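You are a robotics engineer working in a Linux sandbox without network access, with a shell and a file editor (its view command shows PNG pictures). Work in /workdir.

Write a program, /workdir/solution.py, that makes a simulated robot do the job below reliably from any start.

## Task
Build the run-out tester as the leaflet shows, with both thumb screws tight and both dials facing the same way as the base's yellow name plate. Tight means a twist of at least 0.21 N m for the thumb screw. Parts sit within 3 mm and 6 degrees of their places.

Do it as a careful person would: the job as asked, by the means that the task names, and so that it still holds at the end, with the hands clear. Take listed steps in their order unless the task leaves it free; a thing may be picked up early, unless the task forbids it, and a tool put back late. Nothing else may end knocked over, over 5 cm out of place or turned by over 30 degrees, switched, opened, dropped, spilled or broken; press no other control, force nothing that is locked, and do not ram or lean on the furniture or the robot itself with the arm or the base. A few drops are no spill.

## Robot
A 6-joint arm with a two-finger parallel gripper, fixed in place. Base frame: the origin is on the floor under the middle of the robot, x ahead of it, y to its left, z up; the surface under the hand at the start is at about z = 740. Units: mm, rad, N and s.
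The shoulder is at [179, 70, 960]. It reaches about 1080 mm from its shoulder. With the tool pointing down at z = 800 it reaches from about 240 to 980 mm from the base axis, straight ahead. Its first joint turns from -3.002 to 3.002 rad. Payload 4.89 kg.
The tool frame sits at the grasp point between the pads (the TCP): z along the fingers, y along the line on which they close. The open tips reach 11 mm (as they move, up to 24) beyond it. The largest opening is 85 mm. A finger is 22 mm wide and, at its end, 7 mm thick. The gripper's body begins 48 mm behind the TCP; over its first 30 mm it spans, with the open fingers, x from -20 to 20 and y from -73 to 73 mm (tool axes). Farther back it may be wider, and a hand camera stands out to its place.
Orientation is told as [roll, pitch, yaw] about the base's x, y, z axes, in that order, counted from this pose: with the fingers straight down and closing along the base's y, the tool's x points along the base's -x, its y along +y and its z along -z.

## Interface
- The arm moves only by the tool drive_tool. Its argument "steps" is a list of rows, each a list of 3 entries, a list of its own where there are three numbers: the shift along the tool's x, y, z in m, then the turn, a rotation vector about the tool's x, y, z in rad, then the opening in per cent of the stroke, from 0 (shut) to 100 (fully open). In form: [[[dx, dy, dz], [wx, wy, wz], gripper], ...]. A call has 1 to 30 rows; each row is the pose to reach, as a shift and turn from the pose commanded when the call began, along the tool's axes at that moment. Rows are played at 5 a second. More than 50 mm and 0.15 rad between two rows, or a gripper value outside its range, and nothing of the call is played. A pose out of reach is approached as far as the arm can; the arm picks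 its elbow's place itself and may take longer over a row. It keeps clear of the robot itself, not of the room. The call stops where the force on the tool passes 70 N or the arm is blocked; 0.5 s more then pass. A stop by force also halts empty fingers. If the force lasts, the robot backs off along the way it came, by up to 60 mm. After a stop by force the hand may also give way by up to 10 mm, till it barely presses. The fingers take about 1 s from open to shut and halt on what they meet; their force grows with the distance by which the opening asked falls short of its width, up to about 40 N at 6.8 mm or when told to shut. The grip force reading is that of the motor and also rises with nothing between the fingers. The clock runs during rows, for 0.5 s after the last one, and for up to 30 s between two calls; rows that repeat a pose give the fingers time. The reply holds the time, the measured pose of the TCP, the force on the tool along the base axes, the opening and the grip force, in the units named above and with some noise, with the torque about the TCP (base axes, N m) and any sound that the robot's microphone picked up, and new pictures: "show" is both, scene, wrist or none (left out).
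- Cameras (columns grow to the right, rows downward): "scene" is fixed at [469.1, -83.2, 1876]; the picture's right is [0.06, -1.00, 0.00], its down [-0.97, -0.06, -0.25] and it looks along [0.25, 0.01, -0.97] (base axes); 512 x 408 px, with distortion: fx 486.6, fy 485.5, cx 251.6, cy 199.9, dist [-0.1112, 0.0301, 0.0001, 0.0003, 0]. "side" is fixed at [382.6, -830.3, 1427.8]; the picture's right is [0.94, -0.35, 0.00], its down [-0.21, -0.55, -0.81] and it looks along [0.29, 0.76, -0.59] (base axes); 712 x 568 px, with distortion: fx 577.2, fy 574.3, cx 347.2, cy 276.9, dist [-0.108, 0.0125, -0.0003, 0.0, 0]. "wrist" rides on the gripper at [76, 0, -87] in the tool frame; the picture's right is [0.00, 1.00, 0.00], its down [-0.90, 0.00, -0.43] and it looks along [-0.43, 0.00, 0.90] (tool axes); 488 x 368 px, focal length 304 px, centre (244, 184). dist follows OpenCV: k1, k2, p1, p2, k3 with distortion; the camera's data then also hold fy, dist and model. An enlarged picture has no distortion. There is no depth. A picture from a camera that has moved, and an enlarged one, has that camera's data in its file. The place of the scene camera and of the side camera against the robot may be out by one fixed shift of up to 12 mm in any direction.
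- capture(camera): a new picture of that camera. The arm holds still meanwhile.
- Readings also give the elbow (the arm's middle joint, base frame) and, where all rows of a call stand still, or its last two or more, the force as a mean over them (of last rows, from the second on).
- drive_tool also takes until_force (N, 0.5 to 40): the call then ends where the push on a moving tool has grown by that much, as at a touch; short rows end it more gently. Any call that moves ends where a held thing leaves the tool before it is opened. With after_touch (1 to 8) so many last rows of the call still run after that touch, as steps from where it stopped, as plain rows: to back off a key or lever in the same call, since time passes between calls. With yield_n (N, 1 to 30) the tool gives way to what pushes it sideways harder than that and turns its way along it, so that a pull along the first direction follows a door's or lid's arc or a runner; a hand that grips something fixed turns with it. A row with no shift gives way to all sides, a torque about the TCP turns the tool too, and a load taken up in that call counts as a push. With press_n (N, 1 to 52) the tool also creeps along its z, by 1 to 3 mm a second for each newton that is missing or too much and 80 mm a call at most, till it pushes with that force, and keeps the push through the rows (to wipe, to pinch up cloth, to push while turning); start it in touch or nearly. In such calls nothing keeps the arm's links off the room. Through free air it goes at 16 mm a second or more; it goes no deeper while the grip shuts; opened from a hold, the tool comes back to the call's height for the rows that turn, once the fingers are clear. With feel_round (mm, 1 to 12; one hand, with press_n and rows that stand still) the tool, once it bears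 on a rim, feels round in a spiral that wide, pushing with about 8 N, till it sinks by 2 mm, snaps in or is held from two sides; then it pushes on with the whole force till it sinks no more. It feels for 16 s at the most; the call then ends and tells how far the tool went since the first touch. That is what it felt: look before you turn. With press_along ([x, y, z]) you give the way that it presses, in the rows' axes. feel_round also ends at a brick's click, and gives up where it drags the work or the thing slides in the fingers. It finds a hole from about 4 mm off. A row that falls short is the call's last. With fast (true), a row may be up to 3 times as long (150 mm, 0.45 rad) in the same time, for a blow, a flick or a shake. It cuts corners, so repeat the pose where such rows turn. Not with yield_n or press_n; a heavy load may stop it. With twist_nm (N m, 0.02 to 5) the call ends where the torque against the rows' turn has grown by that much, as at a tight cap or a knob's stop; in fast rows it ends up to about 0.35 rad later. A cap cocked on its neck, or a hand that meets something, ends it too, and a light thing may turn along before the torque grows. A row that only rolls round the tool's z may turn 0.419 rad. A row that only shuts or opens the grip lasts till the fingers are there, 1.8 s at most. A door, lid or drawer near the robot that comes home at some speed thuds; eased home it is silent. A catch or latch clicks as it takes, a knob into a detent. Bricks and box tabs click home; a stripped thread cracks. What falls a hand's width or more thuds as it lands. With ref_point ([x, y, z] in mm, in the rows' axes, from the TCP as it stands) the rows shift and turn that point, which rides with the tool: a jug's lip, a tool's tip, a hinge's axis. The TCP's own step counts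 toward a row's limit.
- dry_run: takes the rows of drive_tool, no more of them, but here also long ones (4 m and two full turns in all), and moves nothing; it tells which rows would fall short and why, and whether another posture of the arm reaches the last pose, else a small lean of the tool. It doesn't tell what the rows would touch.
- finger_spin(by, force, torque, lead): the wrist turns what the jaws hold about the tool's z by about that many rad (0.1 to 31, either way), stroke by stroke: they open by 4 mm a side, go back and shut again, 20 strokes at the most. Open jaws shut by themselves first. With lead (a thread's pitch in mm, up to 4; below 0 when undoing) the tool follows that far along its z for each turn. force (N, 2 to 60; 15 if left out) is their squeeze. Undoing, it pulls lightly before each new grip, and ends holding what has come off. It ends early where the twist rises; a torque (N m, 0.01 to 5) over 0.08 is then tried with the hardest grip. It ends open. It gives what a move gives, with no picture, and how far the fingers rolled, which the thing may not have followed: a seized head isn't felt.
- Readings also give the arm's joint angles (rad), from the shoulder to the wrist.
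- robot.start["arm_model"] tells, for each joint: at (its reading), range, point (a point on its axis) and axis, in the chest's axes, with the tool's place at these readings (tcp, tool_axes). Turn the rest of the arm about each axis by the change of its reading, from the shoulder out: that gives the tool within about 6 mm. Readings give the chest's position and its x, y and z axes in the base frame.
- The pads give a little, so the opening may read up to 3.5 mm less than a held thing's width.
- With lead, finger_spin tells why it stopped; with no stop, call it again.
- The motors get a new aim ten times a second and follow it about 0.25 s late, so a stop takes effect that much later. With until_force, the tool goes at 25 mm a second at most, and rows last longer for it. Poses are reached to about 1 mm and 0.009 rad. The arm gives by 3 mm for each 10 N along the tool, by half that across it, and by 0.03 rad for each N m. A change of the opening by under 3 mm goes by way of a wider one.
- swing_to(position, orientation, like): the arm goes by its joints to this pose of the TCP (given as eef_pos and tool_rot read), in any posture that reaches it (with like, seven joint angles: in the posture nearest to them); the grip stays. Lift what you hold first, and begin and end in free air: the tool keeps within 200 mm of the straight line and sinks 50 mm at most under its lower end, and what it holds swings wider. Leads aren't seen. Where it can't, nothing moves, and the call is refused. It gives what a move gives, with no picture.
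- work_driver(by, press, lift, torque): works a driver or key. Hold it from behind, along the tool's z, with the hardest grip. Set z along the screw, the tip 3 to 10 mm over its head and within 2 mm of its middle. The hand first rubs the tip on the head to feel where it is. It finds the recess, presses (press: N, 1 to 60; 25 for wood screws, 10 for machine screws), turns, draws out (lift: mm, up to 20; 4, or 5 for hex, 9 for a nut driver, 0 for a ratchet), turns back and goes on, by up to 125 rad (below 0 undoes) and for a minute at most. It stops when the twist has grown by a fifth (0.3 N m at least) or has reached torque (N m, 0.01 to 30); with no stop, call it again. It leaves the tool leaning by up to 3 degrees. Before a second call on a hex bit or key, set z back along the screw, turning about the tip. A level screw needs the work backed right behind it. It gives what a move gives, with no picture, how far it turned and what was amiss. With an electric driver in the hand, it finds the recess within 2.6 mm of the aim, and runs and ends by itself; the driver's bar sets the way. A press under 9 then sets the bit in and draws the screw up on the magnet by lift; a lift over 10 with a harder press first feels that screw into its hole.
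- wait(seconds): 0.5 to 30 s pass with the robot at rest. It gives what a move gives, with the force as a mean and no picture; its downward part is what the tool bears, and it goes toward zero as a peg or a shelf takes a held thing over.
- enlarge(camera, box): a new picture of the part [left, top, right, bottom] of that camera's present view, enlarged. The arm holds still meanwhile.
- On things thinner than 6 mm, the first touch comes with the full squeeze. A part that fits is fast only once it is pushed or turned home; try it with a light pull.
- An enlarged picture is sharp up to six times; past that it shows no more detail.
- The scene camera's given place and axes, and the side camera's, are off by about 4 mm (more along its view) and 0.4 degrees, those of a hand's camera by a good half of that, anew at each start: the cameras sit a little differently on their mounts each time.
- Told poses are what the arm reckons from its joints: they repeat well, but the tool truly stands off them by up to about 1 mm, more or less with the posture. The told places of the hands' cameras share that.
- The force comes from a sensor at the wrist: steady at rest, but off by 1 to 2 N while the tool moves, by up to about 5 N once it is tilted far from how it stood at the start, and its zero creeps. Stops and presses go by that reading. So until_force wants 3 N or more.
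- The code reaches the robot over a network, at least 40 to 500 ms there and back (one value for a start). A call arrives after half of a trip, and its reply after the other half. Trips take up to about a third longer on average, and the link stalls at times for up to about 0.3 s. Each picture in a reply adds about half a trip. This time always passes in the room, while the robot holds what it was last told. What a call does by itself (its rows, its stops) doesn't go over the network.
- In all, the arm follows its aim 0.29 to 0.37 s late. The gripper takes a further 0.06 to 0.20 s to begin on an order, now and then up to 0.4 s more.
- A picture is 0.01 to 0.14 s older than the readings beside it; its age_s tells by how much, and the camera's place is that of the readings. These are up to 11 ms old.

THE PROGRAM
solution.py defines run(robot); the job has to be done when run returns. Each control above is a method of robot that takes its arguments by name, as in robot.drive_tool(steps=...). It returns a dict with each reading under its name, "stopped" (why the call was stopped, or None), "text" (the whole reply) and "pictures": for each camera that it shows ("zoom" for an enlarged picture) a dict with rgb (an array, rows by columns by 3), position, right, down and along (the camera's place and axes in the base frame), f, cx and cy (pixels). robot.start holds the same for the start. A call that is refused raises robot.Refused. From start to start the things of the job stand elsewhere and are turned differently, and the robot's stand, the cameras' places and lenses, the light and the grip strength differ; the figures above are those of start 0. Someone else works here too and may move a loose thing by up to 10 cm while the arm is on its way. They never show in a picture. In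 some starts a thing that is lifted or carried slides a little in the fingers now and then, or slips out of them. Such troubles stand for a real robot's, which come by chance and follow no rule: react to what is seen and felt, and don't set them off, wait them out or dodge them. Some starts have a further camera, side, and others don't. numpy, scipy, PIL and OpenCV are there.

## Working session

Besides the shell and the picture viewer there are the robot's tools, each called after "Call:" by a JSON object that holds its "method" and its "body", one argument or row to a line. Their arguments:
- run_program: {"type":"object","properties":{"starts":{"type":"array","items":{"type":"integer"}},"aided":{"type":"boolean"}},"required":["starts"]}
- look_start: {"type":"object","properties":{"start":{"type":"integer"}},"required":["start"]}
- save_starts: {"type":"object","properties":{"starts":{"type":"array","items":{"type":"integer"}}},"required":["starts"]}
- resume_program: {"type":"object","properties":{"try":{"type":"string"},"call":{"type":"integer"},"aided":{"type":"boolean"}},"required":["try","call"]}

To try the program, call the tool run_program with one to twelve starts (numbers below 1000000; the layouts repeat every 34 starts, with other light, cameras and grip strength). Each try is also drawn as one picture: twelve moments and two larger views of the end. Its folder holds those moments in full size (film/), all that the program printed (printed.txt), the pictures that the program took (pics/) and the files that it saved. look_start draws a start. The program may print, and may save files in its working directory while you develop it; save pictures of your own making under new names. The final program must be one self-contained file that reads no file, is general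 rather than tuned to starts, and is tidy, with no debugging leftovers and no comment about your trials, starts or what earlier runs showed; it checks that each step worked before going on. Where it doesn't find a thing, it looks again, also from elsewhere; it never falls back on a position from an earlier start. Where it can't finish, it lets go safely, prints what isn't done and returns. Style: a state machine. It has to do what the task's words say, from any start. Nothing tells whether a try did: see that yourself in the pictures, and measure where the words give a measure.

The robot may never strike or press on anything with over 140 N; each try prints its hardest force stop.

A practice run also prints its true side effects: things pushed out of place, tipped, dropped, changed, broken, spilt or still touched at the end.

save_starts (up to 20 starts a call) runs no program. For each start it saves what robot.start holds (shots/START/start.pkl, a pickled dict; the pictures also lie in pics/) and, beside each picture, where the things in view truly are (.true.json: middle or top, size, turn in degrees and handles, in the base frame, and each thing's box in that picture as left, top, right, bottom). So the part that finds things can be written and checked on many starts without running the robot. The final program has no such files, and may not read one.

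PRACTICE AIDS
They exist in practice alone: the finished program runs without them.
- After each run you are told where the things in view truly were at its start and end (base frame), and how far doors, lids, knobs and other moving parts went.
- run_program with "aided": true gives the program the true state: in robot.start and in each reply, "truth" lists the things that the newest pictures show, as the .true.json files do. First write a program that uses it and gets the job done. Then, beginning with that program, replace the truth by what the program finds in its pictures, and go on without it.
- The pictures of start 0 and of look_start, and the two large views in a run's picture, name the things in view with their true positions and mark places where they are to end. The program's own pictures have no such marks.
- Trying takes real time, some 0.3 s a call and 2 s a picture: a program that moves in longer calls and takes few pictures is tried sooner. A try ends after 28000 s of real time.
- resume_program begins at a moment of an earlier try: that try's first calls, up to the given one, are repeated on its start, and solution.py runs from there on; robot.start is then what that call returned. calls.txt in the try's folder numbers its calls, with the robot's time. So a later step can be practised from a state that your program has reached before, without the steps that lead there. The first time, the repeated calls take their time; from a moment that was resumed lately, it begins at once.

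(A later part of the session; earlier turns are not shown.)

View /tmp/a.png

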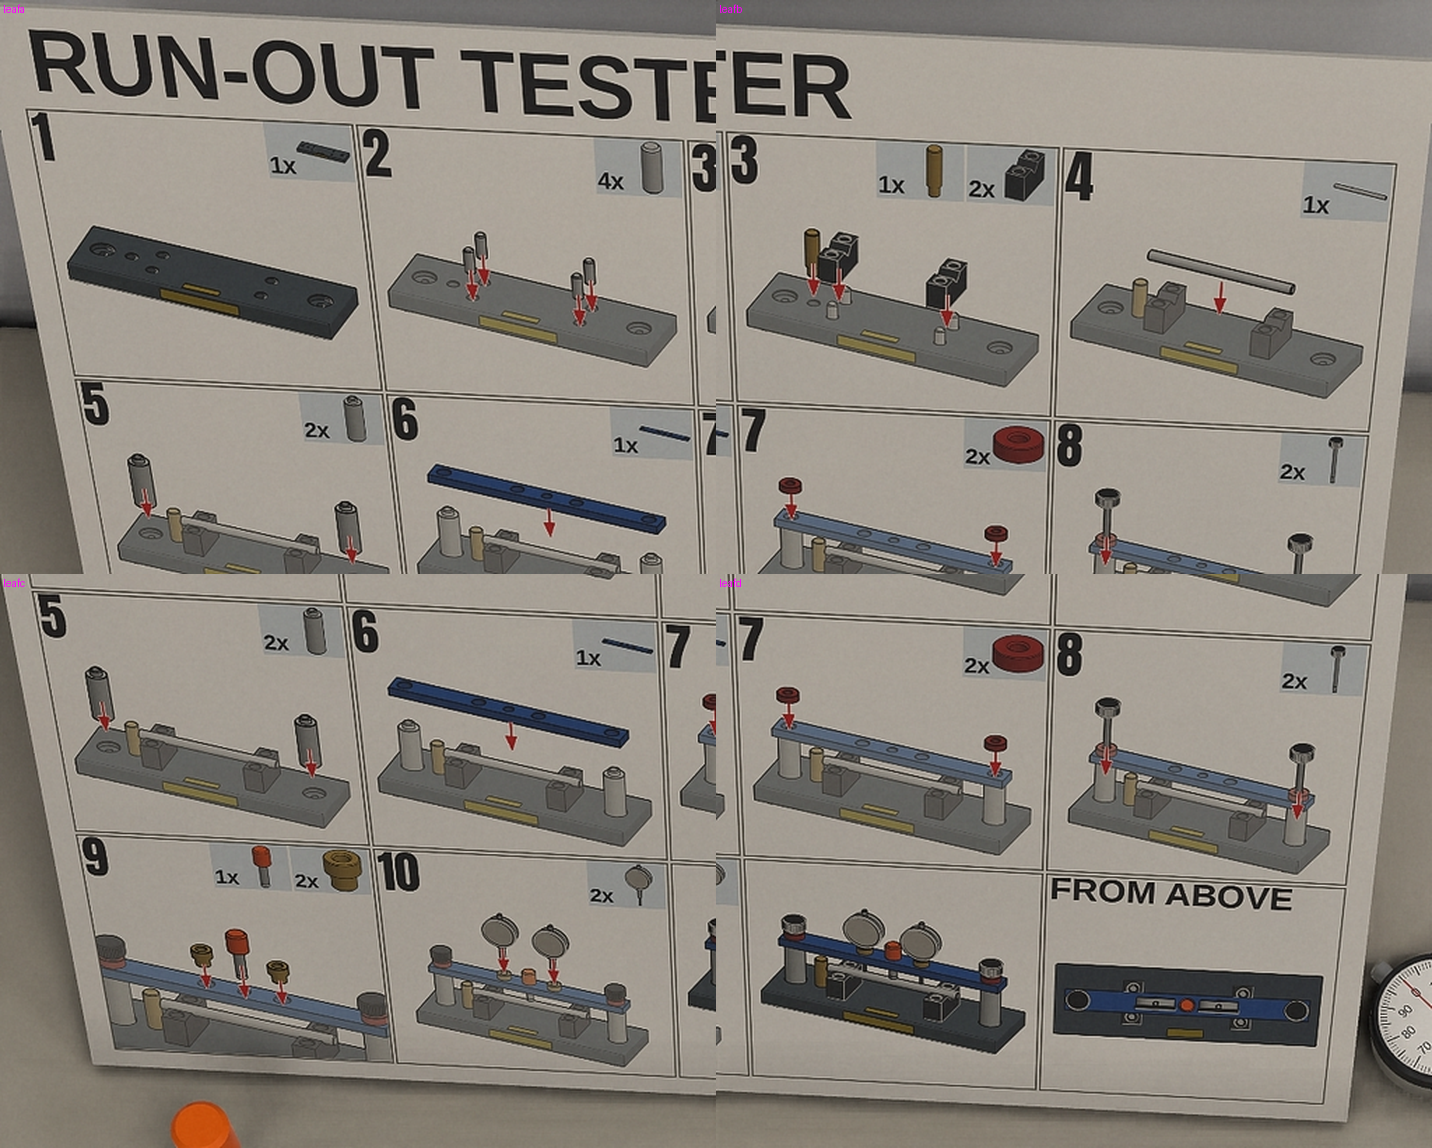

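```bash
cd /workdir/dev; cat ../src/c_vision.py | sed -n '/^class Probe/,$p'; grep -n "^BAR = " -A3 ../src/b_shapes.py; python3 show.py 016_start1 52p 016_start16 73p 016_start15 51p 016_start9 55p 016_start1 51p 016_start16 72p
```

```text
class Probe:
    """The edges that a picture holds across the outline of a thing."""

    def __init__(self, view, shape, T, reach, screens=()):
        self.view = view
        points, self.normals = view.outline(shape, T, screens)
        self.local = apply(inv(T), points)
        self.uv, depth = view.project(points)
        self.pixel = depth / view.f
        half = int(np.clip(reach / np.median(self.pixel) if len(points) else 0, 4, 60))
        steps = np.arange(-half, half + 1.0)
        at = self.uv[:, None] + steps[:, None] * self.normals[:, None]
        du, dv = (sample(s, at) for s in view.slopes)
        nu, nv = self.normals.T[..., None, None]
        across = norm(du * nu + dv * nv)
        strength = (across - 1.5 * norm(dv * nu - du * nv))[:, 1:-1] * view.frames(at[:, 1:-1])
        a, b, c = across[:, :-2], across[:, 1:-1], across[:, 2:]
        peaks = np.where((b >= a) & (b > c), np.clip(strength - 2, 0, None), 0)
        best = np.argsort(-peaks, 1)[:, :8]
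        offsets = steps[1:-1] + 0.5 * (a - c) / np.minimum(a - 2 * b + c, -1e-6)
        self.offsets = np.take_along_axis(offsets, best, 1)
        peaks = np.take_along_axis(peaks, best, 1)
        self.weights = peaks / (peaks + 3)

    def match(self, T, blur):
        """For each sample: its point, the way across its edge, how far off the edge is, and the trust in that."""
        view, points = self.view, apply(T, self.local)
        uv, depth = view.project(points)
        misses = (self.offsets - ((uv - self.uv) * self.normals).sum(1)[:, None]) * self.pixel[:, None]
        width = np.maximum(blur, 0.7 * self.pixel)
        w = self.weights * np.exp(-0.5 * (misses / width[:, None]) ** 2)
        total = w.sum(1)
        across = np.c_[self.normals, -((uv - view.centre) * self.normals).sum(1) / view.f] @ view.T[:3, :3].T
        return points, across, (w * misses).sum(1) / (total + 1e-9), total / (total + 0.15) / width ** 2

    def support(self, T):
        """For each sample, how well the picture bears it out, from 0 to 1."""
        uv = self.view.project(apply(T, self.local))[0]
        misses = self.offsets - ((uv - self.uv) * self.normals).sum(1)[:, None]
        width = np.maximum(0.3 / self.pixel, 0.9)[:, None]
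        return (np.sqrt(self.weights) * np.exp(-0.5 * (misses / width) ** 2)).max(1, initial=0)


@dataclass
class Fit:
    T: np.ndarray
    score: float
    samples: int


def fit(shape, T, views, shift, tilt, reach=3.0, screens=(), pivot=None):
    """Refines a pose. shift and tilt tell how far it may be off along and about x, y and z, at its middle or at a pivot."""
    prior = np.diag(np.r_[np.broadcast_to(tilt, 3), np.broadcast_to(shift, 3)] ** -2.0) * 6
    pivot = shape.middle if pivot is None else apply(inv(T), pivot)
    start, first = T, apply(T, pivot)
    for blurs in ((reach, reach * 0.7, reach * 0.5, reach * 0.35), (reach * 0.3, reach * 0.2, 0.3), (0.25, 0.2, 0.2)):
        probes = [Probe(v, shape, T, 2.5 * blurs[0], screens) for v in views]
        for blur in np.repeat(blurs, 2):
            middle = apply(T, pivot)
            points, across, misses, trust = map(np.concatenate, zip(*(p.match(T, max(blur, 0.2)) for p in probes)))
            J = np.c_[np.cross(points - middle, across), across]
            drift = np.r_[rotvec(T[:3, :3] @ start[:3, :3].T), middle - first]
            H = J.T @ (J * trust[:, None]) + prior
            if shape.round:
                H[:3, :3] += 1e6 * np.outer(T[:3, 2], T[:3, 2])
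            step = np.linalg.solve(H, J.T @ (trust * misses) - prior @ drift)
            T = shifted(turned_about(T, middle, rot(step[:3])), step[3:])
    support = np.concatenate([p.support(T) for p in probes])
    return Fit(T, support.sum() / (len(support) + 5), len(support))


def fit_mount(shape, T, views, reach=5.0):
    """Fits the error of a camera's given pose together with the place and heading of a thing that it saw.

    The views are corrected in place. Returns the correction, in the camera's own frame, and the thing's fit.
    """
    error, prior = np.eye(4), np.diag(np.r_[[0.006] * 3, [3.0] * 3, 1, 50, 50] ** -2.0)
    for blurs in ((reach, reach * 0.7, reach * 0.5), (reach * 0.4, reach * 0.25, 0.6), (0.5, 0.4, 0.3), (0.3, 0.25, 0.2)):
        probes = [Probe(v, shape, T, 2.5 * blurs[0]) for v in views]
        for blur in np.repeat(blurs, 3):
            H, g = prior.copy(), -prior @ np.r_[rotvec(error[:3, :3]), error[:3, 3], 0, 0, 0]
            for probe in probes:
                points, across, misses, trust = probe.match(T, blur)
                R, trust = probe.view.T[:3, :3], trust / max(len(points), 100) * 10
                J = np.c_[-np.cross(points - probe.view.eye, across) @ R, -across @ R,
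                          np.cross(points - T[:3, 3], across)[:, 2], across[:, :2]]
                H += J.T @ (J * trust[:, None])
                g += J.T @ (trust * misses)
            step = np.linalg.solve(H, g)
            change = pose(step[3:6], rot(step[:3]))
            error, T = error @ change, shifted(turned_about(T, T[:3, 3], rot(step[6] * EZ)), [*step[7:], 0])
            for view in views:
                view.T = view.T @ change
    support = np.concatenate([p.support(T) for p in probes])
    return error, Fit(T, support.sum() / (len(support) + 5), len(support))
177:BAR = Shape("test bar", "steel", [Turned(rod(6, 176, 1.0), step=1.5)])
178-STOP = Shape("end stop", "brass", [Turned([(0, 0), (4.5, 0), (6, 1.5), (6, 14), (8, 14), (8, 57), (7, 58), (0, 58)])])
179-PILLAR = Shape("pillar", "steel", [Turned(
180-    [(4.5, 0), (11.5, 0), (13, 1.5), (13, 64.5), (12.5, 65), (7.5, 65), (7.5, 71.5), (6, 73), (5.3, 73), (4.5, 72.2)])])
```

```bash
cd /workdir; ls; wc -l src/*.py
```

```text
dev
pics
runs
shots
solution.py
src
start0
   100 src/a_head.py
   224 src/b_shapes.py
   184 src/c_vision.py
   446 src/d_survey.py
   180 src/e_arm.py
   397 src/f_plan.py
   726 src/g_job.py
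  2257 total
```

```bash
cd /workdir; cat src/g_job.py
```

```text
# ---------------------------------------------------------------- the job

PARKS = [pose([200, -380, 1090], rot(-1.2 * EZ) @ TOOL_DOWN), pose([40, 450, 1090], rot(1.4 * EZ) @ TOOL_DOWN)]
# What is on the table, in the order in which it is best told apart.
STOCK = {BASE: 1, BRIDGE: 1, SCREW_RACK: 1, PIN_RACK: 1, DIAL: 2, CRADLE: 1, VEE: 2, SCREW: 2,
         COLLAR: 2, PIN: 1, STOP: 1, BUSH: 2, PILLAR: 2, BAR: 1, DOWEL: 4}
DOUBTFUL = 0.4
BAR_PLAY = 6.0
# By how many degrees a long part may have swung between the fingers, in the order in which that is tried.
SWINGS = {DIAL: (0, 3.3, -3.3, 6.6, -6.6, 0), SCREW: (0, 1.3, -1.3, 0)}
# The screws' pitch, the way that they go when turned in, the least turn that this takes, and the twist to reach.
THREAD_PITCH, THREAD_LENGTH, THREAD_TURN, TIGHT = 1.25, 7.5, 20.0, 0.3


@dataclass(eq=False)
class Seat:
    """A part's place on the base. The part slides into it by depth, and the fingers stay over floor."""
    shape: Shape
    place: np.ndarray
    depth: float
    floor: float
    mate: "Seat" = None
    part: Thing = None
    tight: bool = False
    setbacks: int = 0


def leaflet_steps():
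    """The seats in the leaflet's order."""
    ends, sides = (-PILLAR_X, PILLAR_X), (-BUSH_X, BUSH_X)
    bridge = Seat(BRIDGE, pose([0, 0, 86]), 8, 75)
    collars = [Seat(COLLAR, pose([x, 0, 95]), 3, 98, bridge) for x in ends]
    bushes = [Seat(BUSH, pose([x, 0, 87.3]), 11, 98, bridge) for x in sides]
    return [*(Seat(DOWEL, pose([x, y, 13]), 14, BASE_TOP) for x, y in DOWEL_HOLES),
            *(Seat(VEE, pose([x, 0, BASE_TOP]), 18, BASE_TOP) for x in (-66, 66)),
            Seat(STOP, pose([STOP_X, 0, 13]), 14, BASE_TOP),
            Seat(BAR, pose([-87, 0, 59.5], lying(0)), 18, BASE_TOP),
            *(Seat(PILLAR, pose([x, 0, BASE_TOP - SOCKET_DEPTH]), SOCKET_DEPTH, BASE_TOP) for x in ends),
            bridge, *collars,
            *(Seat(SCREW, pose([x, 0, BASE_TOP - SOCKET_DEPTH]), 87, 108, collar) for x, collar in zip(ends, collars)),
            Seat(PIN, pose([0, 0, 65.5]), 32.5, 98, bridge), *bushes,
            *(Seat(DIAL, pose([x, 0, 65.5]), 42, 98, bush) for x, bush in zip(sides, bushes))]


class Stuck(Exception):
    """The job cannot go on."""


class Job:
    """A state machine: each state is a method that returns the next one."""

    def __init__(self, robot):
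        self.arm, self.seats, self.things = Arm(robot), leaflet_steps(), []
        self.base = self.table = self.gain = self.scene_error = None
        self.seat, self.parks = self.seats[0], list(PARKS)
        self.part = self.move = self.leave = self.in_hand = self.trouble = None
        self.phantoms, self.misses, self.waiting, self.spots, self.uncovered = [], [], [], [], []
        self.swept = self.inspected = False
        self.chest, self.wall = Thing(CHEST, np.eye(4), True), None

    # ------------------------------------------------------------ helpers

    def others(self, *without):
        """The things on the table, but for these and the one in the hand."""
        return [t for t in self.things if t not in without and (t is not self.part or self.in_hand is None)]

    def room(self, *without, margin=USUAL_MARGIN):
        return Room(self.arm.linkage, [*self.others(*without), *filter(None, (self.chest, self.wall))], margin)

    def screens(self, *without):
        held = [] if self.in_hand is None or self.part in without else [(self.part.shape, self.arm.T @ self.in_hand)]
        return [(t.shape, t.T) for t in self.others(*without)] + held

    def loose(self, shape):
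        return [t for t in self.things if t.shape is shape and not t.built]

    def missing(self):
        return [s for s, count in STOCK.items() if sum(t.shape is s for t in self.things) < count]

    def doubtful(self):
        return [t for t in self.things if t.shape in GRIPS and t.trust < DOUBTFUL]

    def neighbours(self, part, distance):
        """The things within a distance of a part, the nearest first."""
        tree = cKDTree(part.points)
        gaps = {t: tree.query(t.points[::3], distance_upper_bound=distance)[0].min() for t in self.others(part)
                if norm(t.middle - part.middle) < t.shape.radius + part.shape.radius + distance}
        return sorted((t for t in gaps if gaps[t] < distance), key=gaps.get)

    def movable(self, thing):
        return thing.shape in GRIPS and not thing.built and thing not in self.waiting

    def lift_for(self, part):
        """How far a part has to rise to be free of what is round it."""
        points, low = self.room(part).points, part.points[:, 2].min()
        beside = cKDTree(part.points[:, :2]).query(points[:, :2], distance_upper_bound=8)[0] < 8
        return max(STANDOFF, min(points[beside, 2].max(initial=0) - low + 12, 110))

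    def burdens(self, part):
        """The loose parts that lie on a part."""
        above = (part.points[::2, None] + np.outer(np.arange(4, 60, 3), EZ)).reshape(-1, 3)
        return [t for t in self.neighbours(part, 30) if self.movable(t) and t.middle[2] > part.middle[2] - 2
                and t.shape.inside(apply(inv(t.T), above), -1.0).sum() > 3]

    def travel(self, T, opening=STROKE):
        """Goes to a pose by a way that clears everything; an empty hand takes that opening. Tells whether it got there."""
        arm = self.arm
        held = None if self.in_hand is None else (self.part.shape, self.in_hand)
        poses = self.room().route(arm.q, arm.linkage.joints(T), arm.width if held else max(arm.width, opening), held)
        if poses is None:
            return False
        arm.opening = arm.opening if held else opening
        done = arm.drive([*poses[:-1], T], rest=2)
        arm.settle()
        return done

    def look_from(self, target, distance, slant, avoid=()):
        T = self.room(self.part).viewpoint(target, distance, slant, self.arm.mount, self.arm.q, STROKE, avoid)
        return T is not None and self.travel(T)

    def chart(self, points=None, margin=0):
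        """A picture of the hand camera in which to find things."""
        view, self.gain = in_standard_colours(self.arm.photo(points, margin), self.things, self.gain)
        return Chart(view)

    def move_base(self, T):
        change = T @ inv(self.base.T)
        for thing in self.things:
            thing.T = change @ thing.T if thing.built else thing.T

    def seat_pose(self, seat):
        T = self.base.T @ seat.place
        if seat.mate:
            mate, nominal = seat.mate.part.T, self.base.T @ seat.mate.place
            point = apply(mate @ inv(nominal), T[:3, 3]) if seat.mate.shape is BRIDGE else mate[:3, 3]
            T = pose([*point[:2], T[2, 3]], T[:3, :3])
        return T

    def seat_site(self, room):
        seat = self.seat
        return Site(room, seat.shape, self.seat_pose(seat), LEAVING, self.base.T[2, 3] + seat.floor, seat.depth + 45,
                    self.misses, aimed=seat.shape is not BAR)

    def holding(self):
        return self.move.width - 4.5 < self.arm.width < self.move.width + 3

    def grip_trouble(self):
        """The state that deals with a grip that has gone wrong, or None."""
        if self.arm.width < 2.5:
            return self.start_over("it slipped out")
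        if not self.holding() and not self.move.aside:
            self.setback("it has turned in the fingers")
            return self.set_aside
        return None

    def setback(self, what, weight=1):
        print(f"{self.seat.shape.name}: {what}")
        self.seat.setbacks += weight
        if self.seat.setbacks > 16:
            raise Stuck(what)

    def start_over(self, what, weight=1):
        """Gives up what is known of the part's place."""
        self.things = [t for t in self.things if t is not self.part or t.built]
        self.part = self.in_hand = None
        self.setback(what, weight)
        return self.survey

    # ------------------------------------------------------------ finding things

    def survey(self):
        """Maps the table with the scene camera."""
        self.travel(self.parks[0])
        view = self.arm.scene_map()
        if self.scene_error is None and not self.calibrate(view):
            self.parks.reverse()
            return self.start_over("the base was not found", 4)
        view.T = self.scene_error @ view.T
        chart = Chart(view)
        leaflet = Thing(LEAFLET, chart.find_leaflet().T)
        chart.explain(leaflet)
        self.table = chart.table_outline()
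        chart.keep_to(self.table)
        self.wall = Thing(WALL, far_edge(self.table), True)
        for base in chart.find(BASE, 0.45)[:1]:
            if gap(base.T, self.base.T)[0] > 3:
                self.move_base(base.T)
        built = [t for t in self.things if t.built]
        for thing in built:
            chart.explain(thing)
        stayed = [t for t in self.others() if not t.built and t.shape is not LEAFLET and t.trust == 1 and chart.confirm(t)]
        self.things = [leaflet, *built, *stayed] + [self.part] * (self.in_hand is not None)
        self.take_stock(chart, 0.28)
        patches = sorted(chart.leftovers(), key=lambda uv: not any(chart.has_colour(uv, s) for s in self.missing()))
        self.spots = [view.on_level(uv.mean(0), TABLE_Z + 25) for uv in patches[:8]]
        self.swept = False
        return self.search if self.in_hand is None else self.carry

    def take_stock(self, chart, least_score):
        """Adds the missing things that a chart shows. Those of one colour vie for its patches, the larger ones first."""
        for colour in dict.fromkeys(shape.colour for shape in STOCK):
            while True:
                found = [Thing(shape, f.T, trust=f.score) for shape in self.missing() if shape.colour == colour
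                         for f in chart.find(shape, least_score)]
                found = [t for t in found if all(p.shape is not t.shape or norm(t.middle - p.middle) > 10 for p in self.phantoms)]
                if not found:
                    break
                self.things.append(max(found, key=lambda t: t.trust + 0.002 * t.shape.radius))
                chart.explain(self.things[-1])

    def account_for(self, chart, things, spare=None):
        """Corrects the places of these things by a chart of the hand camera, and takes them out of it."""
        for thing in things:
            if not thing.built:
                found = fit(thing.shape, thing.T, [chart.view], (1.5, 1.5, 0.01), (1e-4, 1e-4, 0.005), 2.5, self.screens(thing))
                thing.T = found.T if found.score > 0.4 and found.samples > 40 else thing.T
            chart.explain(thing, spare)

    def scan(self, spot, slant=0.0):
        """Looks round a spot with the hand camera, which overrules the map there, for the things that are missing."""
        if not self.look_from(spot, 290, slant):
            return
        chart = self.chart()
        chart.keep_to(self.table)
        sought = {shape.colour for shape in self.missing()}
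        unsure = [t for t in self.things if t.shape in GRIPS and norm(t.middle - spot) < 90
                  and t.trust < (1 if t.shape.colour in sought else DOUBTFUL)]
        self.things = [t for t in self.things if t not in unsure]
        self.account_for(chart, [t for t in self.things if norm(t.middle - spot) < 330 + t.shape.radius])
        self.take_stock(chart, 0.45)
        for thing in unsure:
            if thing.trust >= DOUBTFUL and thing.shape in self.missing() and not any(
                    t.shape.colour == thing.shape.colour and norm(t.middle - thing.middle) < 15 for t in self.things):
                self.things.append(thing)
                chart.explain(thing)
        for uv in chart.leftovers()[:3]:
            shapes = [s for s in self.missing() if s in GRIPS and chart.has_colour(uv, s)]
            if shapes and norm(chart.view.on_level(uv.mean(0), spot[2]) - spot) < 120:
                self.examine(chart, uv, shapes)
        self.take_stock(chart, 0.28)

    def examine(self, chart, uv, shapes):
        """Looks at a patch from two more sides and adds the thing, of one of these shapes, that is propped up there."""
        charts, spot = [chart], chart.view.on_level(uv.mean(0), TABLE_Z + 25)
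        for _ in range(2):
            if self.look_from(spot, 260, 35 * DEG, [unit(spot - c.view.eye) for c in charts]):
                charts.append(self.chart(spot + np.array([[0, 0, -25], [0, 0, 60]]), 60))
                for thing in self.things:
                    charts[-1].explain(thing)
        found, shape = max(((fit_propped(s, uv, charts, self.others()), s) for s in shapes), key=lambda pair: pair[0].score)
        if found.score > 0.33:
            self.things.append(Thing(shape, found.T))
            chart.explain(self.things[-1])

    def search(self):
        """Looks at the spots that the map leaves in doubt."""
        for thing in self.doubtful():
            if thing in self.things:
                self.scan(thing.middle)
        while self.spots and self.missing():
            self.scan(self.spots.pop(0))
        self.spots = []
        return self.choose

    def calibrate(self, scene):
        """Finds the errors of both cameras' given places from pictures of the base. Tells whether it saw the base."""
        arm, chart = self.arm, Chart(scene)
        leaflet = Thing(LEAFLET, chart.find_leaflet().T)
        chart.explain(leaflet)
        finds = chart.find(BASE, 0.2)
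        if not finds:
            return False
        seen = fit(BASE, finds[0].T, [scene], (5, 5, 20), LEVEL_TURN)
        self.base = Thing(BASE, pose([*seen.T[:2, 3], TABLE_Z], seen.T[:3, :3]), True)
        self.things, views = [leaflet, self.base], []
        outward = azimuth(seen.T[:3, 3] - arm.linkage.shoulder)
        for height, yaw in ((260, -1.7), (260, 0), (260, 1.7), (135, 1.7), (135, 0), (135, -1.7)):
            if self.travel(pose(self.base.T[:3, 3] + height * EZ, rot((outward + yaw) * EZ) @ TOOL_DOWN)):
                views.append(arm.photo())
        if len(views) < 3:
            return False
        poses = [self.base.T @ turn(a * DEG * EZ) for a in (-1, 0, 1)]
        rough = search(BASE, poses, [Responses(v, 3.0) for v in views[:3]], 35, 1.5)[0]
        error, found = fit_mount(BASE, rough.T, views)
        if found.score < 0.3:
            return False
        arm.mount, self.base.T = arm.mount @ error, found.T
        self.scene_error = found.T @ inv(seen.T)
        self.gain = in_standard_colours(views[1], self.things, None)[1]
        return True

    def sweep(self):
        """Goes over the table with the hand camera for a missing part, and then lifts what it could lie under."""
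        if not self.swept:
            self.swept, self.phantoms = True, []
            spots = [np.array([x, y, TABLE_Z]) for x, y in product(range(460, 1100, 190), range(-600, 520, 220))]
            spots = [p for p in spots if cv2.pointPolygonTest(self.table[:, :2].astype(np.float32), p[:2], True) > -40]
            for spot in sorted(spots, key=lambda p: norm(p - self.base.middle)):
< truncated lines 301-432 >
...    arm.line(shifted(arm.goal, 4 * unit((start - end)[:3, 3])), 2.0, rest=0)
            arm.rise(30)
        return self.look

    # ------------------------------------------------------------ moving a part

    def pick(self):
        """Checks the part's place from just above, grips it and lifts it."""
        arm, part, take = self.arm, self.part, self.move.take
        if not self.travel(shifted(take.T, STANDOFF * EZ), take.opening):
            self.misses.append(take.T)
            return self.start_over("the way to it is blocked")
        found = fit(part.shape, part.T, [arm.photo(part.points)], (2, 2, 0.1), LEVEL_TURN, 2.5, self.screens(part))
        if found.score < 0.3:
            self.setback("it has moved")
            return self.look
        T, held = found.T @ inv(part.T) @ take.T, inv(take.T) @ self.move.source
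        part.T = found.T
        arm.line(shifted(T, 35 * EZ), rest=0)
        arm.line(T, 4.0, until_force=6)
        trouble = "the fingers met something"
        if gap(arm.T, T)[0] < 2.5:
            held = shifted(held, (inv(arm.T) @ T)[:3, 3] * [1, 0, 1])
            arm.grip(0)
            trouble = None if self.holding() else "the grip failed"
        if trouble:
            self.misses.append(T)
            arm.grip(take.opening)
            arm.rise(STANDOFF)
            self.setback(trouble)
            return self.look
        self.in_hand = held
        arm.rise(self.lift_for(part))
        return self.grip_trouble() or self.carry

    def carry(self):
        """Brings the part over its target, and checks that the base is where it was."""
        arm, room, aside = self.arm, self.room(), self.move.aside
        site = Site(room, self.part.shape, self.move.target, LEAVING) if aside else self.seat_site(room)
        self.leave = site.stance(self.move.grasp)
        if self.leave.T is None:
            self.setback("there is no room at the target")
            return self.set_aside
        arrived = self.travel(shifted(self.leave.T, (45 + (0 if aside else self.seat.depth)) * EZ))
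        if state := self.grip_trouble():
            return state
        if not arrived:
            self.misses.append(self.leave.T)
            self.setback("the way to the seat is blocked")
            return self.survey
        if not aside:
            found = fit(BASE, self.base.T, [arm.photo()], (3, 3, 0.01), LEVEL_TURN, 4.0, self.screens(self.base))
            if found.score < 0.2 and found.samples > 100:
                self.setback("the base is not where it was")
                return self.survey
            if found.score > 0.3 and found.samples > 100:
                self.move_base(found.T)
        return self.aim

    def set_aside(self):
        """Looks for a free spot on which the part can be left as it is held: at rest, or else as flat as may be."""
        room, shape, now = self.room(), self.part.shape, (self.arm.T @ self.in_hand)[:3, :3]
        swings = [rot(a * DEG * self.arm.T[:3, 1]) @ now for a in range(-90, 91, 15)]
        swings.sort(key=lambda R: ((shape.points.mean(0) - shape.points) @ R[2]).max())
        for R in [rest[0] for rest in RESTS[shape]] + swings:
            for T in staging_poses(room, self.table, shape, R, 1 if shape.round and R[2, 2] == 1 else 360):
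                if Site(room, shape, T, LEAVING).stance(self.move.grasp).T is not None:
                    self.move = replace(self.move, target=T, aside=True)
                    return self.carry
        raise Stuck("there is no room to put it down")

    def pinch(self):
        """The point, in the tool's frame, midway between the places where the pads bear on the part."""
        points = apply(self.in_hand, self.part.shape.points)
        off_pad = np.maximum(abs(points - (tip_reach(self.move.width) - 19) * EZ)[:, ::2] - [11, 19], 0).max(1)
        bearing = abs(points[:, 1]) - 10 * off_pad
        return points[bearing > bearing.max() - 0.8].mean(0) * [1, 0, 1]

    def measure_in_hand(self, view):
        """Finds where the part sits between the fingers; it may have slid or turned there."""
        shape, held, pinch = self.part.shape, self.in_hand, self.pinch()
        own = [View(view.rgb, self.arm.mount, view.f, view.centre, [(view.screens[0][0], np.eye(4))])]
        tilt = (0.06, 0.06, 0.06) if shape is DIAL else (0.02, 0.06, 0.02)
        found = fit(shape, held, own, (0.35, 0.2, 0.6), tilt, 2.0, pivot=pinch)
        if found.score < 0.56 or norm(apply(found.T @ inv(held), pinch) - pinch) > 1.2 or gap(found.T, held)[1] > 2.5 * DEG:
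            starts = [(shifted(turned_about(held, pinch, rot(a * DEG * EY)), shift), pinch + shift)
                      for shift in np.array(list(product((-4, 0, 4), (0,), range(-3, 13, 3)))) for a in (-19, -11, -5, 0, 5, 11, 19)]
            other = max((fit(shape, T, own, (1.2, 0.2, 1.2), tilt, 2.0, pivot=p) for T, p in starts),
                        key=lambda f: f.score - 0.003 * norm(apply(f.T, shape.points) - apply(held, shape.points)).mean())
            found = other if other.score > found.score + 0.08 else found
        return found

    def tool_for(self, target):
        """The tool's pose that puts the held part at a target, turned as little as may be from the present."""
        now, shape = self.arm.T @ self.in_hand, self.part.shape
        T = min(twins(shape, target), key=lambda P: gap(P, now)[1])
        if shape.round:
            T = pose(T[:3, 3], align(now[:3, 2], T[:3, 2]) @ now[:3, :3])
        return T @ inv(self.in_hand)

    def measure_mate(self, view):
        """Finds, in a close picture, the thing that the part goes into. Tells whether it may be there."""
        mate = self.seat.mate.part if self.seat.mate else self.base
        found = fit(mate.shape, mate.T, [view], (0.7, 0.7, 0.01), (1e-4, 1e-4, 0.002), 2.0, self.screens(mate))
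        if found.score > 0.35 and self.seat.mate:
            mate.T = found.T
        elif found.score > 0.35:
            self.move_base(found.T)
        return found.score > 0.18 or found.samples < 50

    def aim(self):
        """Measures part and seat in one picture, close to each other."""
        arm, seat, part = self.arm, self.seat, self.part
        target, depth = (self.move.target, 0) if self.move.aside else (self.seat_pose(seat), seat.depth)
        arm.line(shifted(self.tool_for(target), (depth + 16) * EZ), 8.0, rest=2, until_force=8)
        arm.settle()
        if state := self.grip_trouble():
            return state
        points = apply(arm.T @ self.in_hand, part.shape.points)
        view = arm.photo(np.vstack([points, points[points[:, 2] < points[:, 2].min() + 3] - 22 * EZ]), 12)
        found = self.measure_in_hand(view)
        if found.score > 0.25:
            self.in_hand = found.T
        if self.move.aside:
            return self.put_down
        if not self.measure_mate(view) and seat.setbacks % 4 == 0:
            arm.rise(30)
            self.setback("the seat is not where it was")
            return self.survey
        return self.insert

    def let_go(self):
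        arm = self.arm
        self.part.T, self.in_hand = arm.T @ self.in_hand, None
        arm.grip(self.leave.opening)
        arm.rise(STANDOFF)

    def put_down(self):
        """Lowers the part onto the table."""
        arm, T = self.arm, self.tool_for(self.move.target)
        arm.line(shifted(T, 5 * EZ), 5.0, until_force=6)
        arm.line(shifted(T, -4 * EZ), 1.0, until_force=3)
        self.let_go()
        self.part.T = resting(self.part.shape, self.move.target[:3, :3], self.part.middle, TABLE_Z)
        self.part = self.waiting[0] if self.waiting else self.part
        return self.choose

    def enter(self):
        """Brings the part's foot over its seat, and returns the tool's pose for the seated part.

        A long part may have swung between the fingers unseen, so its tip is tried in the hole to either side.
        """
        arm, seat, held, pinch = self.arm, self.seat, self.in_hand, self.pinch()
        for swing in SWINGS.get(seat.shape, (0,)):
            self.in_hand = turned_about(held, pinch, rot(swing * DEG * EY))
            T = shifted(self.tool_for(self.seat_pose(seat)), BAR_PLAY * (seat.shape is BAR) * self.base.T[:3, 0])
            arm.line(shifted(T, (seat.depth + 5) * EZ), 5.0, until_force=8)
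            if seat.shape not in SWINGS or arm.line(shifted(T, (seat.depth - 7) * EZ), 1.5, until_force=5):
                break
            arm.rise(5 + seat.depth + T[2, 3] - arm.goal[2, 3])
        return T

    def push_home(self, T):
        """Slides the part down to a pose of the tool, feeling round where it catches. Returns how far it falls short."""
        arm, seat = self.arm, self.seat
        for tries_left in (2, 1, 0):
            arm.line(pose([*arm.goal[:2, 3], T[2, 3] - 6], T[:3, :3]), 2.0, until_force=8)
            short = arm.T[2, 3] - T[2, 3]
            if short < max(seat.depth - 5, 1.2) or not tries_left:
                short = arm.press(15)[2, 3] - T[2, 3]
                if short < 2.2 or seat.shape is BAR:
                    break
            if not tries_left or seat.shape is DIAL and short > 26:
                break
            arm.press(15, feel_round=4)
        return short

    def insert(self):
        """Slides the part into its seat and pushes it home. The bar goes in clear of the end stop."""
        arm, seat = self.arm, self.seat
        T = self.enter()
        short = self.push_home(T) if norm((arm.T - T)[:2, 3]) < 5 else seat.depth
        if not self.holding():
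            arm.rise(seat.depth + STANDOFF)
            return self.grip_trouble() or self.aim
        if short > 2.8:
            arm.rise(seat.depth + 30 - min(short, seat.depth))
            self.setback("it does not go in")
            return self.aim if seat.setbacks % 3 else self.set_aside
        if seat.shape is BAR:
            self.slide_to_stop()
        self.let_go()
        return self.check

    def slide_to_stop(self):
        arm, along = self.arm, self.base.T[:3, 0]
        start = shifted(arm.T, 1.2 * EZ)
        arm.line(start, 1.0, rest=2)
        if arm.line(shifted(start, -(BAR_PLAY + 6) * along), 1.0, until_force=4):
            arm.line(shifted(start, -BAR_PLAY * along), 2.0)
        arm.line(shifted(arm.goal, 0.6 * along - 1.0 * EZ), 1.0)

    def find_in_seat(self, views, play):
        """Updates the part's pose from pictures of its seat, and tells whether it sits right."""
        part, T = self.part, self.seat_pose(self.seat)
        fits = {z: fit(part.shape, shifted(T, z * EZ), views, (play, play, 3), (0.005, 0.005, 0.1), 2.0, self.screens(part))
                for z in (0, 4, 8, 13)}
        found = fits[max(fits, key=lambda z: fits[z].score - 0.08 * (z > 0))]
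        right = found.score > 0.28 and found.T[2, 3] < T[2, 3] + 2 + play and gap(found.T, T)[1] < 4 * DEG
        part.T = pose([*found.T[:2, 3], T[2, 3]], T[:3, :3]) if right else found.T
        return right

    def sits_right(self):
        """Whether the part sits right, as seen from above and from the side."""
        points, views = apply(self.seat_pose(self.seat), self.part.shape.points), []
        for slant in (0, 40 * DEG):
            if self.look_from(points.mean(0), 210 + 0.5 * self.part.shape.radius, slant):
                views.append(self.arm.photo(points, 20))
        return not views or self.find_in_seat(views, 1.0)

    def check(self):
        """Looks whether the part sits in its seat. A dial, whose facing counts, and any part in doubt get a closer look."""
        seat, part = self.seat, self.part
        points = apply(self.seat_pose(seat), part.shape.points)
        if not (part.shape is not DIAL and self.find_in_seat([self.arm.photo(points, 16)], 0.2) or self.sits_right()):
            self.setback("it does not sit right")
            return self.look
        part.built, seat.part = True, part
        return self.tighten if seat.shape is SCREW else self.choose

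    def tighten(self):
        """Grips the screw's head from above and turns it down until it is tight."""
        arm, part = self.arm, self.part
        head = apply(part.T, 106.5 * EZ) + (tip_reach(29.6) - 7) * EZ
        T = pose(head, rot((azimuth(head - arm.linkage.shoulder) - 0.2) * EZ) @ TOOL_DOWN)
        if self.travel(shifted(T, 40 * EZ), 42):
            found = fit(SCREW, part.T, [arm.photo(part.points)], (1.5, 1.5, 0.3), 1e-4, 2.0, self.screens(part))
            T = shifted(T, (found.T - part.T)[:3, 3] * [1, 1, 0] * (found.score > 0.3))
            arm.line(T, 4.0, until_force=6)
        if gap(arm.T, T)[0] > 3:
            self.setback("its head cannot be reached", 3)
            return self.tighten
        turned = 0
        while True:
            rolled, tight = arm.spin(by=31, force=15, torque=TIGHT, lead=THREAD_PITCH)
            turned += rolled
            if tight and turned > THREAD_TURN:
                break
            if tight:
                self.setback("it jams before it is down", 4)
                turned -= arm.spin(by=-4, force=15, lead=-THREAD_PITCH)[0]
                arm.grip(42)
            elif turned > 3 * THREAD_TURN or rolled < 1:
                self.setback("it is not tight yet", 3)
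        arm.rise(STANDOFF)
        part.T, self.seat.tight = shifted(part.T, -THREAD_LENGTH * EZ), True
        return self.choose

    def inspect(self):
        """Looks once more at the first dial, beside which the second was set."""
        self.seat, self.inspected = self.seats[-2], True
        self.part = self.seat.part
        if self.sits_right():
            return self.finish
        self.part.built, self.seat.part = False, None
        self.setback("it has been disturbed")
        return self.look

    def give_up(self):
        """Frees the hand. If even setting the part aside fails, it is lowered onto whatever is under it."""
        if self.in_hand is not None:
            self.arm.line(shifted(self.arm.goal, (TABLE_Z - self.arm.goal[2, 3]) * EZ), 4.0, until_force=4)
            self.leave = Stance(0, self.arm.T, self.arm.width + 10)
            self.let_go()
        return self.finish

    def finish(self):
        """Takes the hand away and reports."""
        if self.arm.width < 60 and self.arm.T[2, 3] < TABLE_Z + 200:
            self.arm.rise(STANDOFF)
        self.travel(self.parks[0])
        undone = [seat.shape.name + (" (not tight)" if seat.part else "") for seat in self.seats
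                  if seat.part is None or seat.shape is SCREW and not seat.tight]
        print(f"Stopped, as {self.trouble}. Not done: {', '.join(undone)}." if self.trouble else "The run-out tester is built.")


def run(robot):
    job = Job(robot)
    state, stops = job.survey, 0
    while state and stops < 3:
        try:
            state = state()
        except (Stuck, robot.Refused) as trouble:
            job.trouble, stops = job.trouble or str(trouble), stops + 1
            state = job.set_aside if job.in_hand is not None and stops == 1 else job.give_up
```

```bash
cd /workdir; sed -n 298,436p src/g_job.py
```

```text
            spots = [np.array([x, y, TABLE_Z]) for x, y in product(range(460, 1100, 190), range(-600, 520, 220))]
            spots = [p for p in spots if cv2.pointPolygonTest(self.table[:, :2].astype(np.float32), p[:2], True) > -40]
            for spot in sorted(spots, key=lambda p: norm(p - self.base.middle)):
                if not self.loose(self.seat.shape):
                    self.scan(spot, 12 * DEG * (self.seat.setbacks % 3))
            return self.choose
        for cover in self.loose(DIAL) + self.loose(BRIDGE):
            if cover not in self.uncovered:
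                self.uncovered.append(cover)
                self.spots, self.waiting = [cover.middle], []
                return self.turn_to(cover)
        self.parks.reverse()
        return self.start_over("it was not found", 5)

    # ------------------------------------------------------------ choosing

    def choose(self):
        """Picks the next seat and a part for it."""
        seat = next((s for s in self.seats if s.part is None), None)
        if seat is None or self.trouble:
            return self.finish if self.trouble or self.inspected else self.inspect
        if seat is not self.seat:
            self.seat, self.misses = seat, []
        parts, self.waiting = self.loose(seat.shape), []
        if self.part not in parts:
            self.part = None
        if self.spots or not parts:
            return self.search if self.spots else self.sweep
        on_base = self.burdens(self.base)
        self.part = self.part or min(parts, key=lambda t: (
            t not in on_base, len(self.burdens(t)), len(self.neighbours(t, 20)), norm(t.middle - self.base.middle)))
        return self.look

    def obstacles(self):
        """The loose parts that lie on the part or, if that is on its way to its seat, on the base."""
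        on_base = [] if self.waiting else [t for t in self.burdens(self.base) if t is not self.part]
        return self.burdens(self.part) + on_base

    def turn_to(self, other):
        """Lets the part wait while another is set aside."""
        self.setback(f"the {other.shape.name} is in the way")
        self.waiting.append(self.part)
        self.part = other
        return self.look

    def lose_sight(self, what):
        """Uncovers a part that does not show well, or else strikes it from the stock."""
        for other in self.burdens(self.part):
            return self.turn_to(other)
        self.phantoms.append(self.part)
        return self.start_over(what)

    def look(self):
        """Measures the part and its neighbours with the hand camera, from two sides where there is doubt."""
        part, shape = self.part, self.part.shape
        distance = 210 + 0.5 * shape.radius
        if not self.look_from(part.middle, distance, 0):
            return self.start_over("there is no view of it")
        chart = self.chart(part.points, 32)
        views, near = [chart.view], self.neighbours(part, 110)
        self.account_for(chart, near, part)
        finds = chart.find(shape, 0.25)
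        known = fit(shape, part.T, views, LEVEL, LEVEL_TURN, 2.5, self.screens(part))
        if known.score > (0.4 if part.trust < 1 else 0.28) and not any(same_place(shape, known.T, f.T) for f in finds):
            finds = sorted([*finds, Find(known.T, known.score - 0.05, 0.05)], key=lambda f: -f.score)
        if not finds:
            return self.lose_sight("it is not where it was")
        finds = [f for f in finds if f.score > finds[0].score - 0.1 and norm(apply(f.T, shape.middle) - apply(finds[0].T, shape.middle)) < 25]
        found = fit(shape, finds[0].T, views, LEVEL, LEVEL_TURN, 1.5)
        part.T = found.T
        if len(finds) > 1 or found.score < 0.5 or self.neighbours(part, 6):
            lengthwise = [unit(side * part.T[:3, 2] - EZ) for side in (-0.84, 0.84) if shape.round and abs(part.T[2, 2]) < 0.7]
            if self.look_from(part.middle, distance, 40 * DEG, [unit(part.middle - chart.view.eye), *lengthwise]):
                slanted = self.chart(np.vstack([part.points, part.points + 25 * EZ]), 15)
                for thing in near:
                    slanted.explain(thing, part)
                found = likeliest_pose(shape, finds, [chart, slanted], near)
        if found.score < 0.28 and part.trust < 1:
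            return self.lose_sight("its pose is not clear")
        part.T, part.trust = found.T, 1.0
        if shape.round and abs(part.T[2, 2]) > 0.9 and near:
            part.T = turned_about(part.T, part.middle, rot((azimuth(near[0].T[:3, 0]) - azimuth(part.T[:3, 0])) * EZ))
        return self.plan

    def best_way(self, room, part, to_seat):
        """The best move that brings a part to the seat or nearer to it, or else just out of the way."""
        target, lift = self.seat_site(room) if to_seat else None, self.lift_for(part)
        sideways = unit(np.cross(part.middle - self.arm.linkage.shoulder, EZ))
        for lean in (0, 8 * DEG, 16 * DEG) if part.shape is BRIDGE else (0,):
            T = turned_about(part.T, part.middle, rot(lean * sideways))
            source = Site(room, part.shape, shifted(T, 12 * lean * EZ), TAKING, rise=lift, misses=self.misses)
            move = target and best_move(source, target)
            if not move or move.cost > 8:
                move = cheapest([move, staging_move(source, target, self.table)])
            if move:
                return move
        return None

    def plan(self):
        """Chooses how to move the part, or which other part to set aside first."""
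        part, to_seat = self.part, not self.waiting
        for other in self.obstacles():
            return self.turn_to(other)
        self.move = self.best_way(self.room(part), part, to_seat)
        if not self.move or to_seat and self.move.take.cost > 3:
            options = {}
            around = self.neighbours(Thing(part.shape, self.seat_pose(self.seat)), 45) if to_seat and not self.move else []
            for other in [t for t in self.neighbours(part, 45)[:4] + around if self.movable(t) and t is not part]:
                after = self.best_way(self.room(part, other), part, to_seat)
                if after and (not self.move or after.cost < self.move.cost - 2):
                    first = self.best_way(self.room(other), other, False)
                    options[other] = after.cost + (first.cost if first else 40)
            if options and (not self.move or min(options.values()) < self.move.cost):
                return self.turn_to(min(options, key=options.get))
        if not self.move and len(self.misses) % 4 < 2:
            self.move = self.best_way(self.room(part, margin=LEAST_MARGIN), part, to_seat)
        return self.pick if self.move else self.nudge

    def nudge(self):
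        """Pushes a part that cannot be gripped to where it can be, or else makes room round it."""
        arm, part = self.arm, self.part
        push = best_push(self.room(part, margin=LEAST_MARGIN), part, self.table, self.misses)
        if push is None:
            for other in filter(self.movable, self.neighbours(part, 45)):
                return self.turn_to(other)
            return self.start_over("there is no way to grip it", 2)
        start, end = push
        self.setback("it has to be pushed clear")
        self.misses.append(start)
        if self.travel(shifted(start, 30 * EZ), 0):
            arm.line(start, 3.0, until_force=5)
            if gap(arm.T, start)[0] < 2.5:
                arm.line(end, 2.0, until_force=12)
                part.T = shifted(part.T, (arm.T - start)[:3, 3] * [0.8, 0.8, 0])
                arm.line(shifted(arm.goal, 4 * unit((start - end)[:3, 3])), 2.0, rest=0)
            arm.rise(30)
        return self.look

    # ------------------------------------------------------------ moving a part
```

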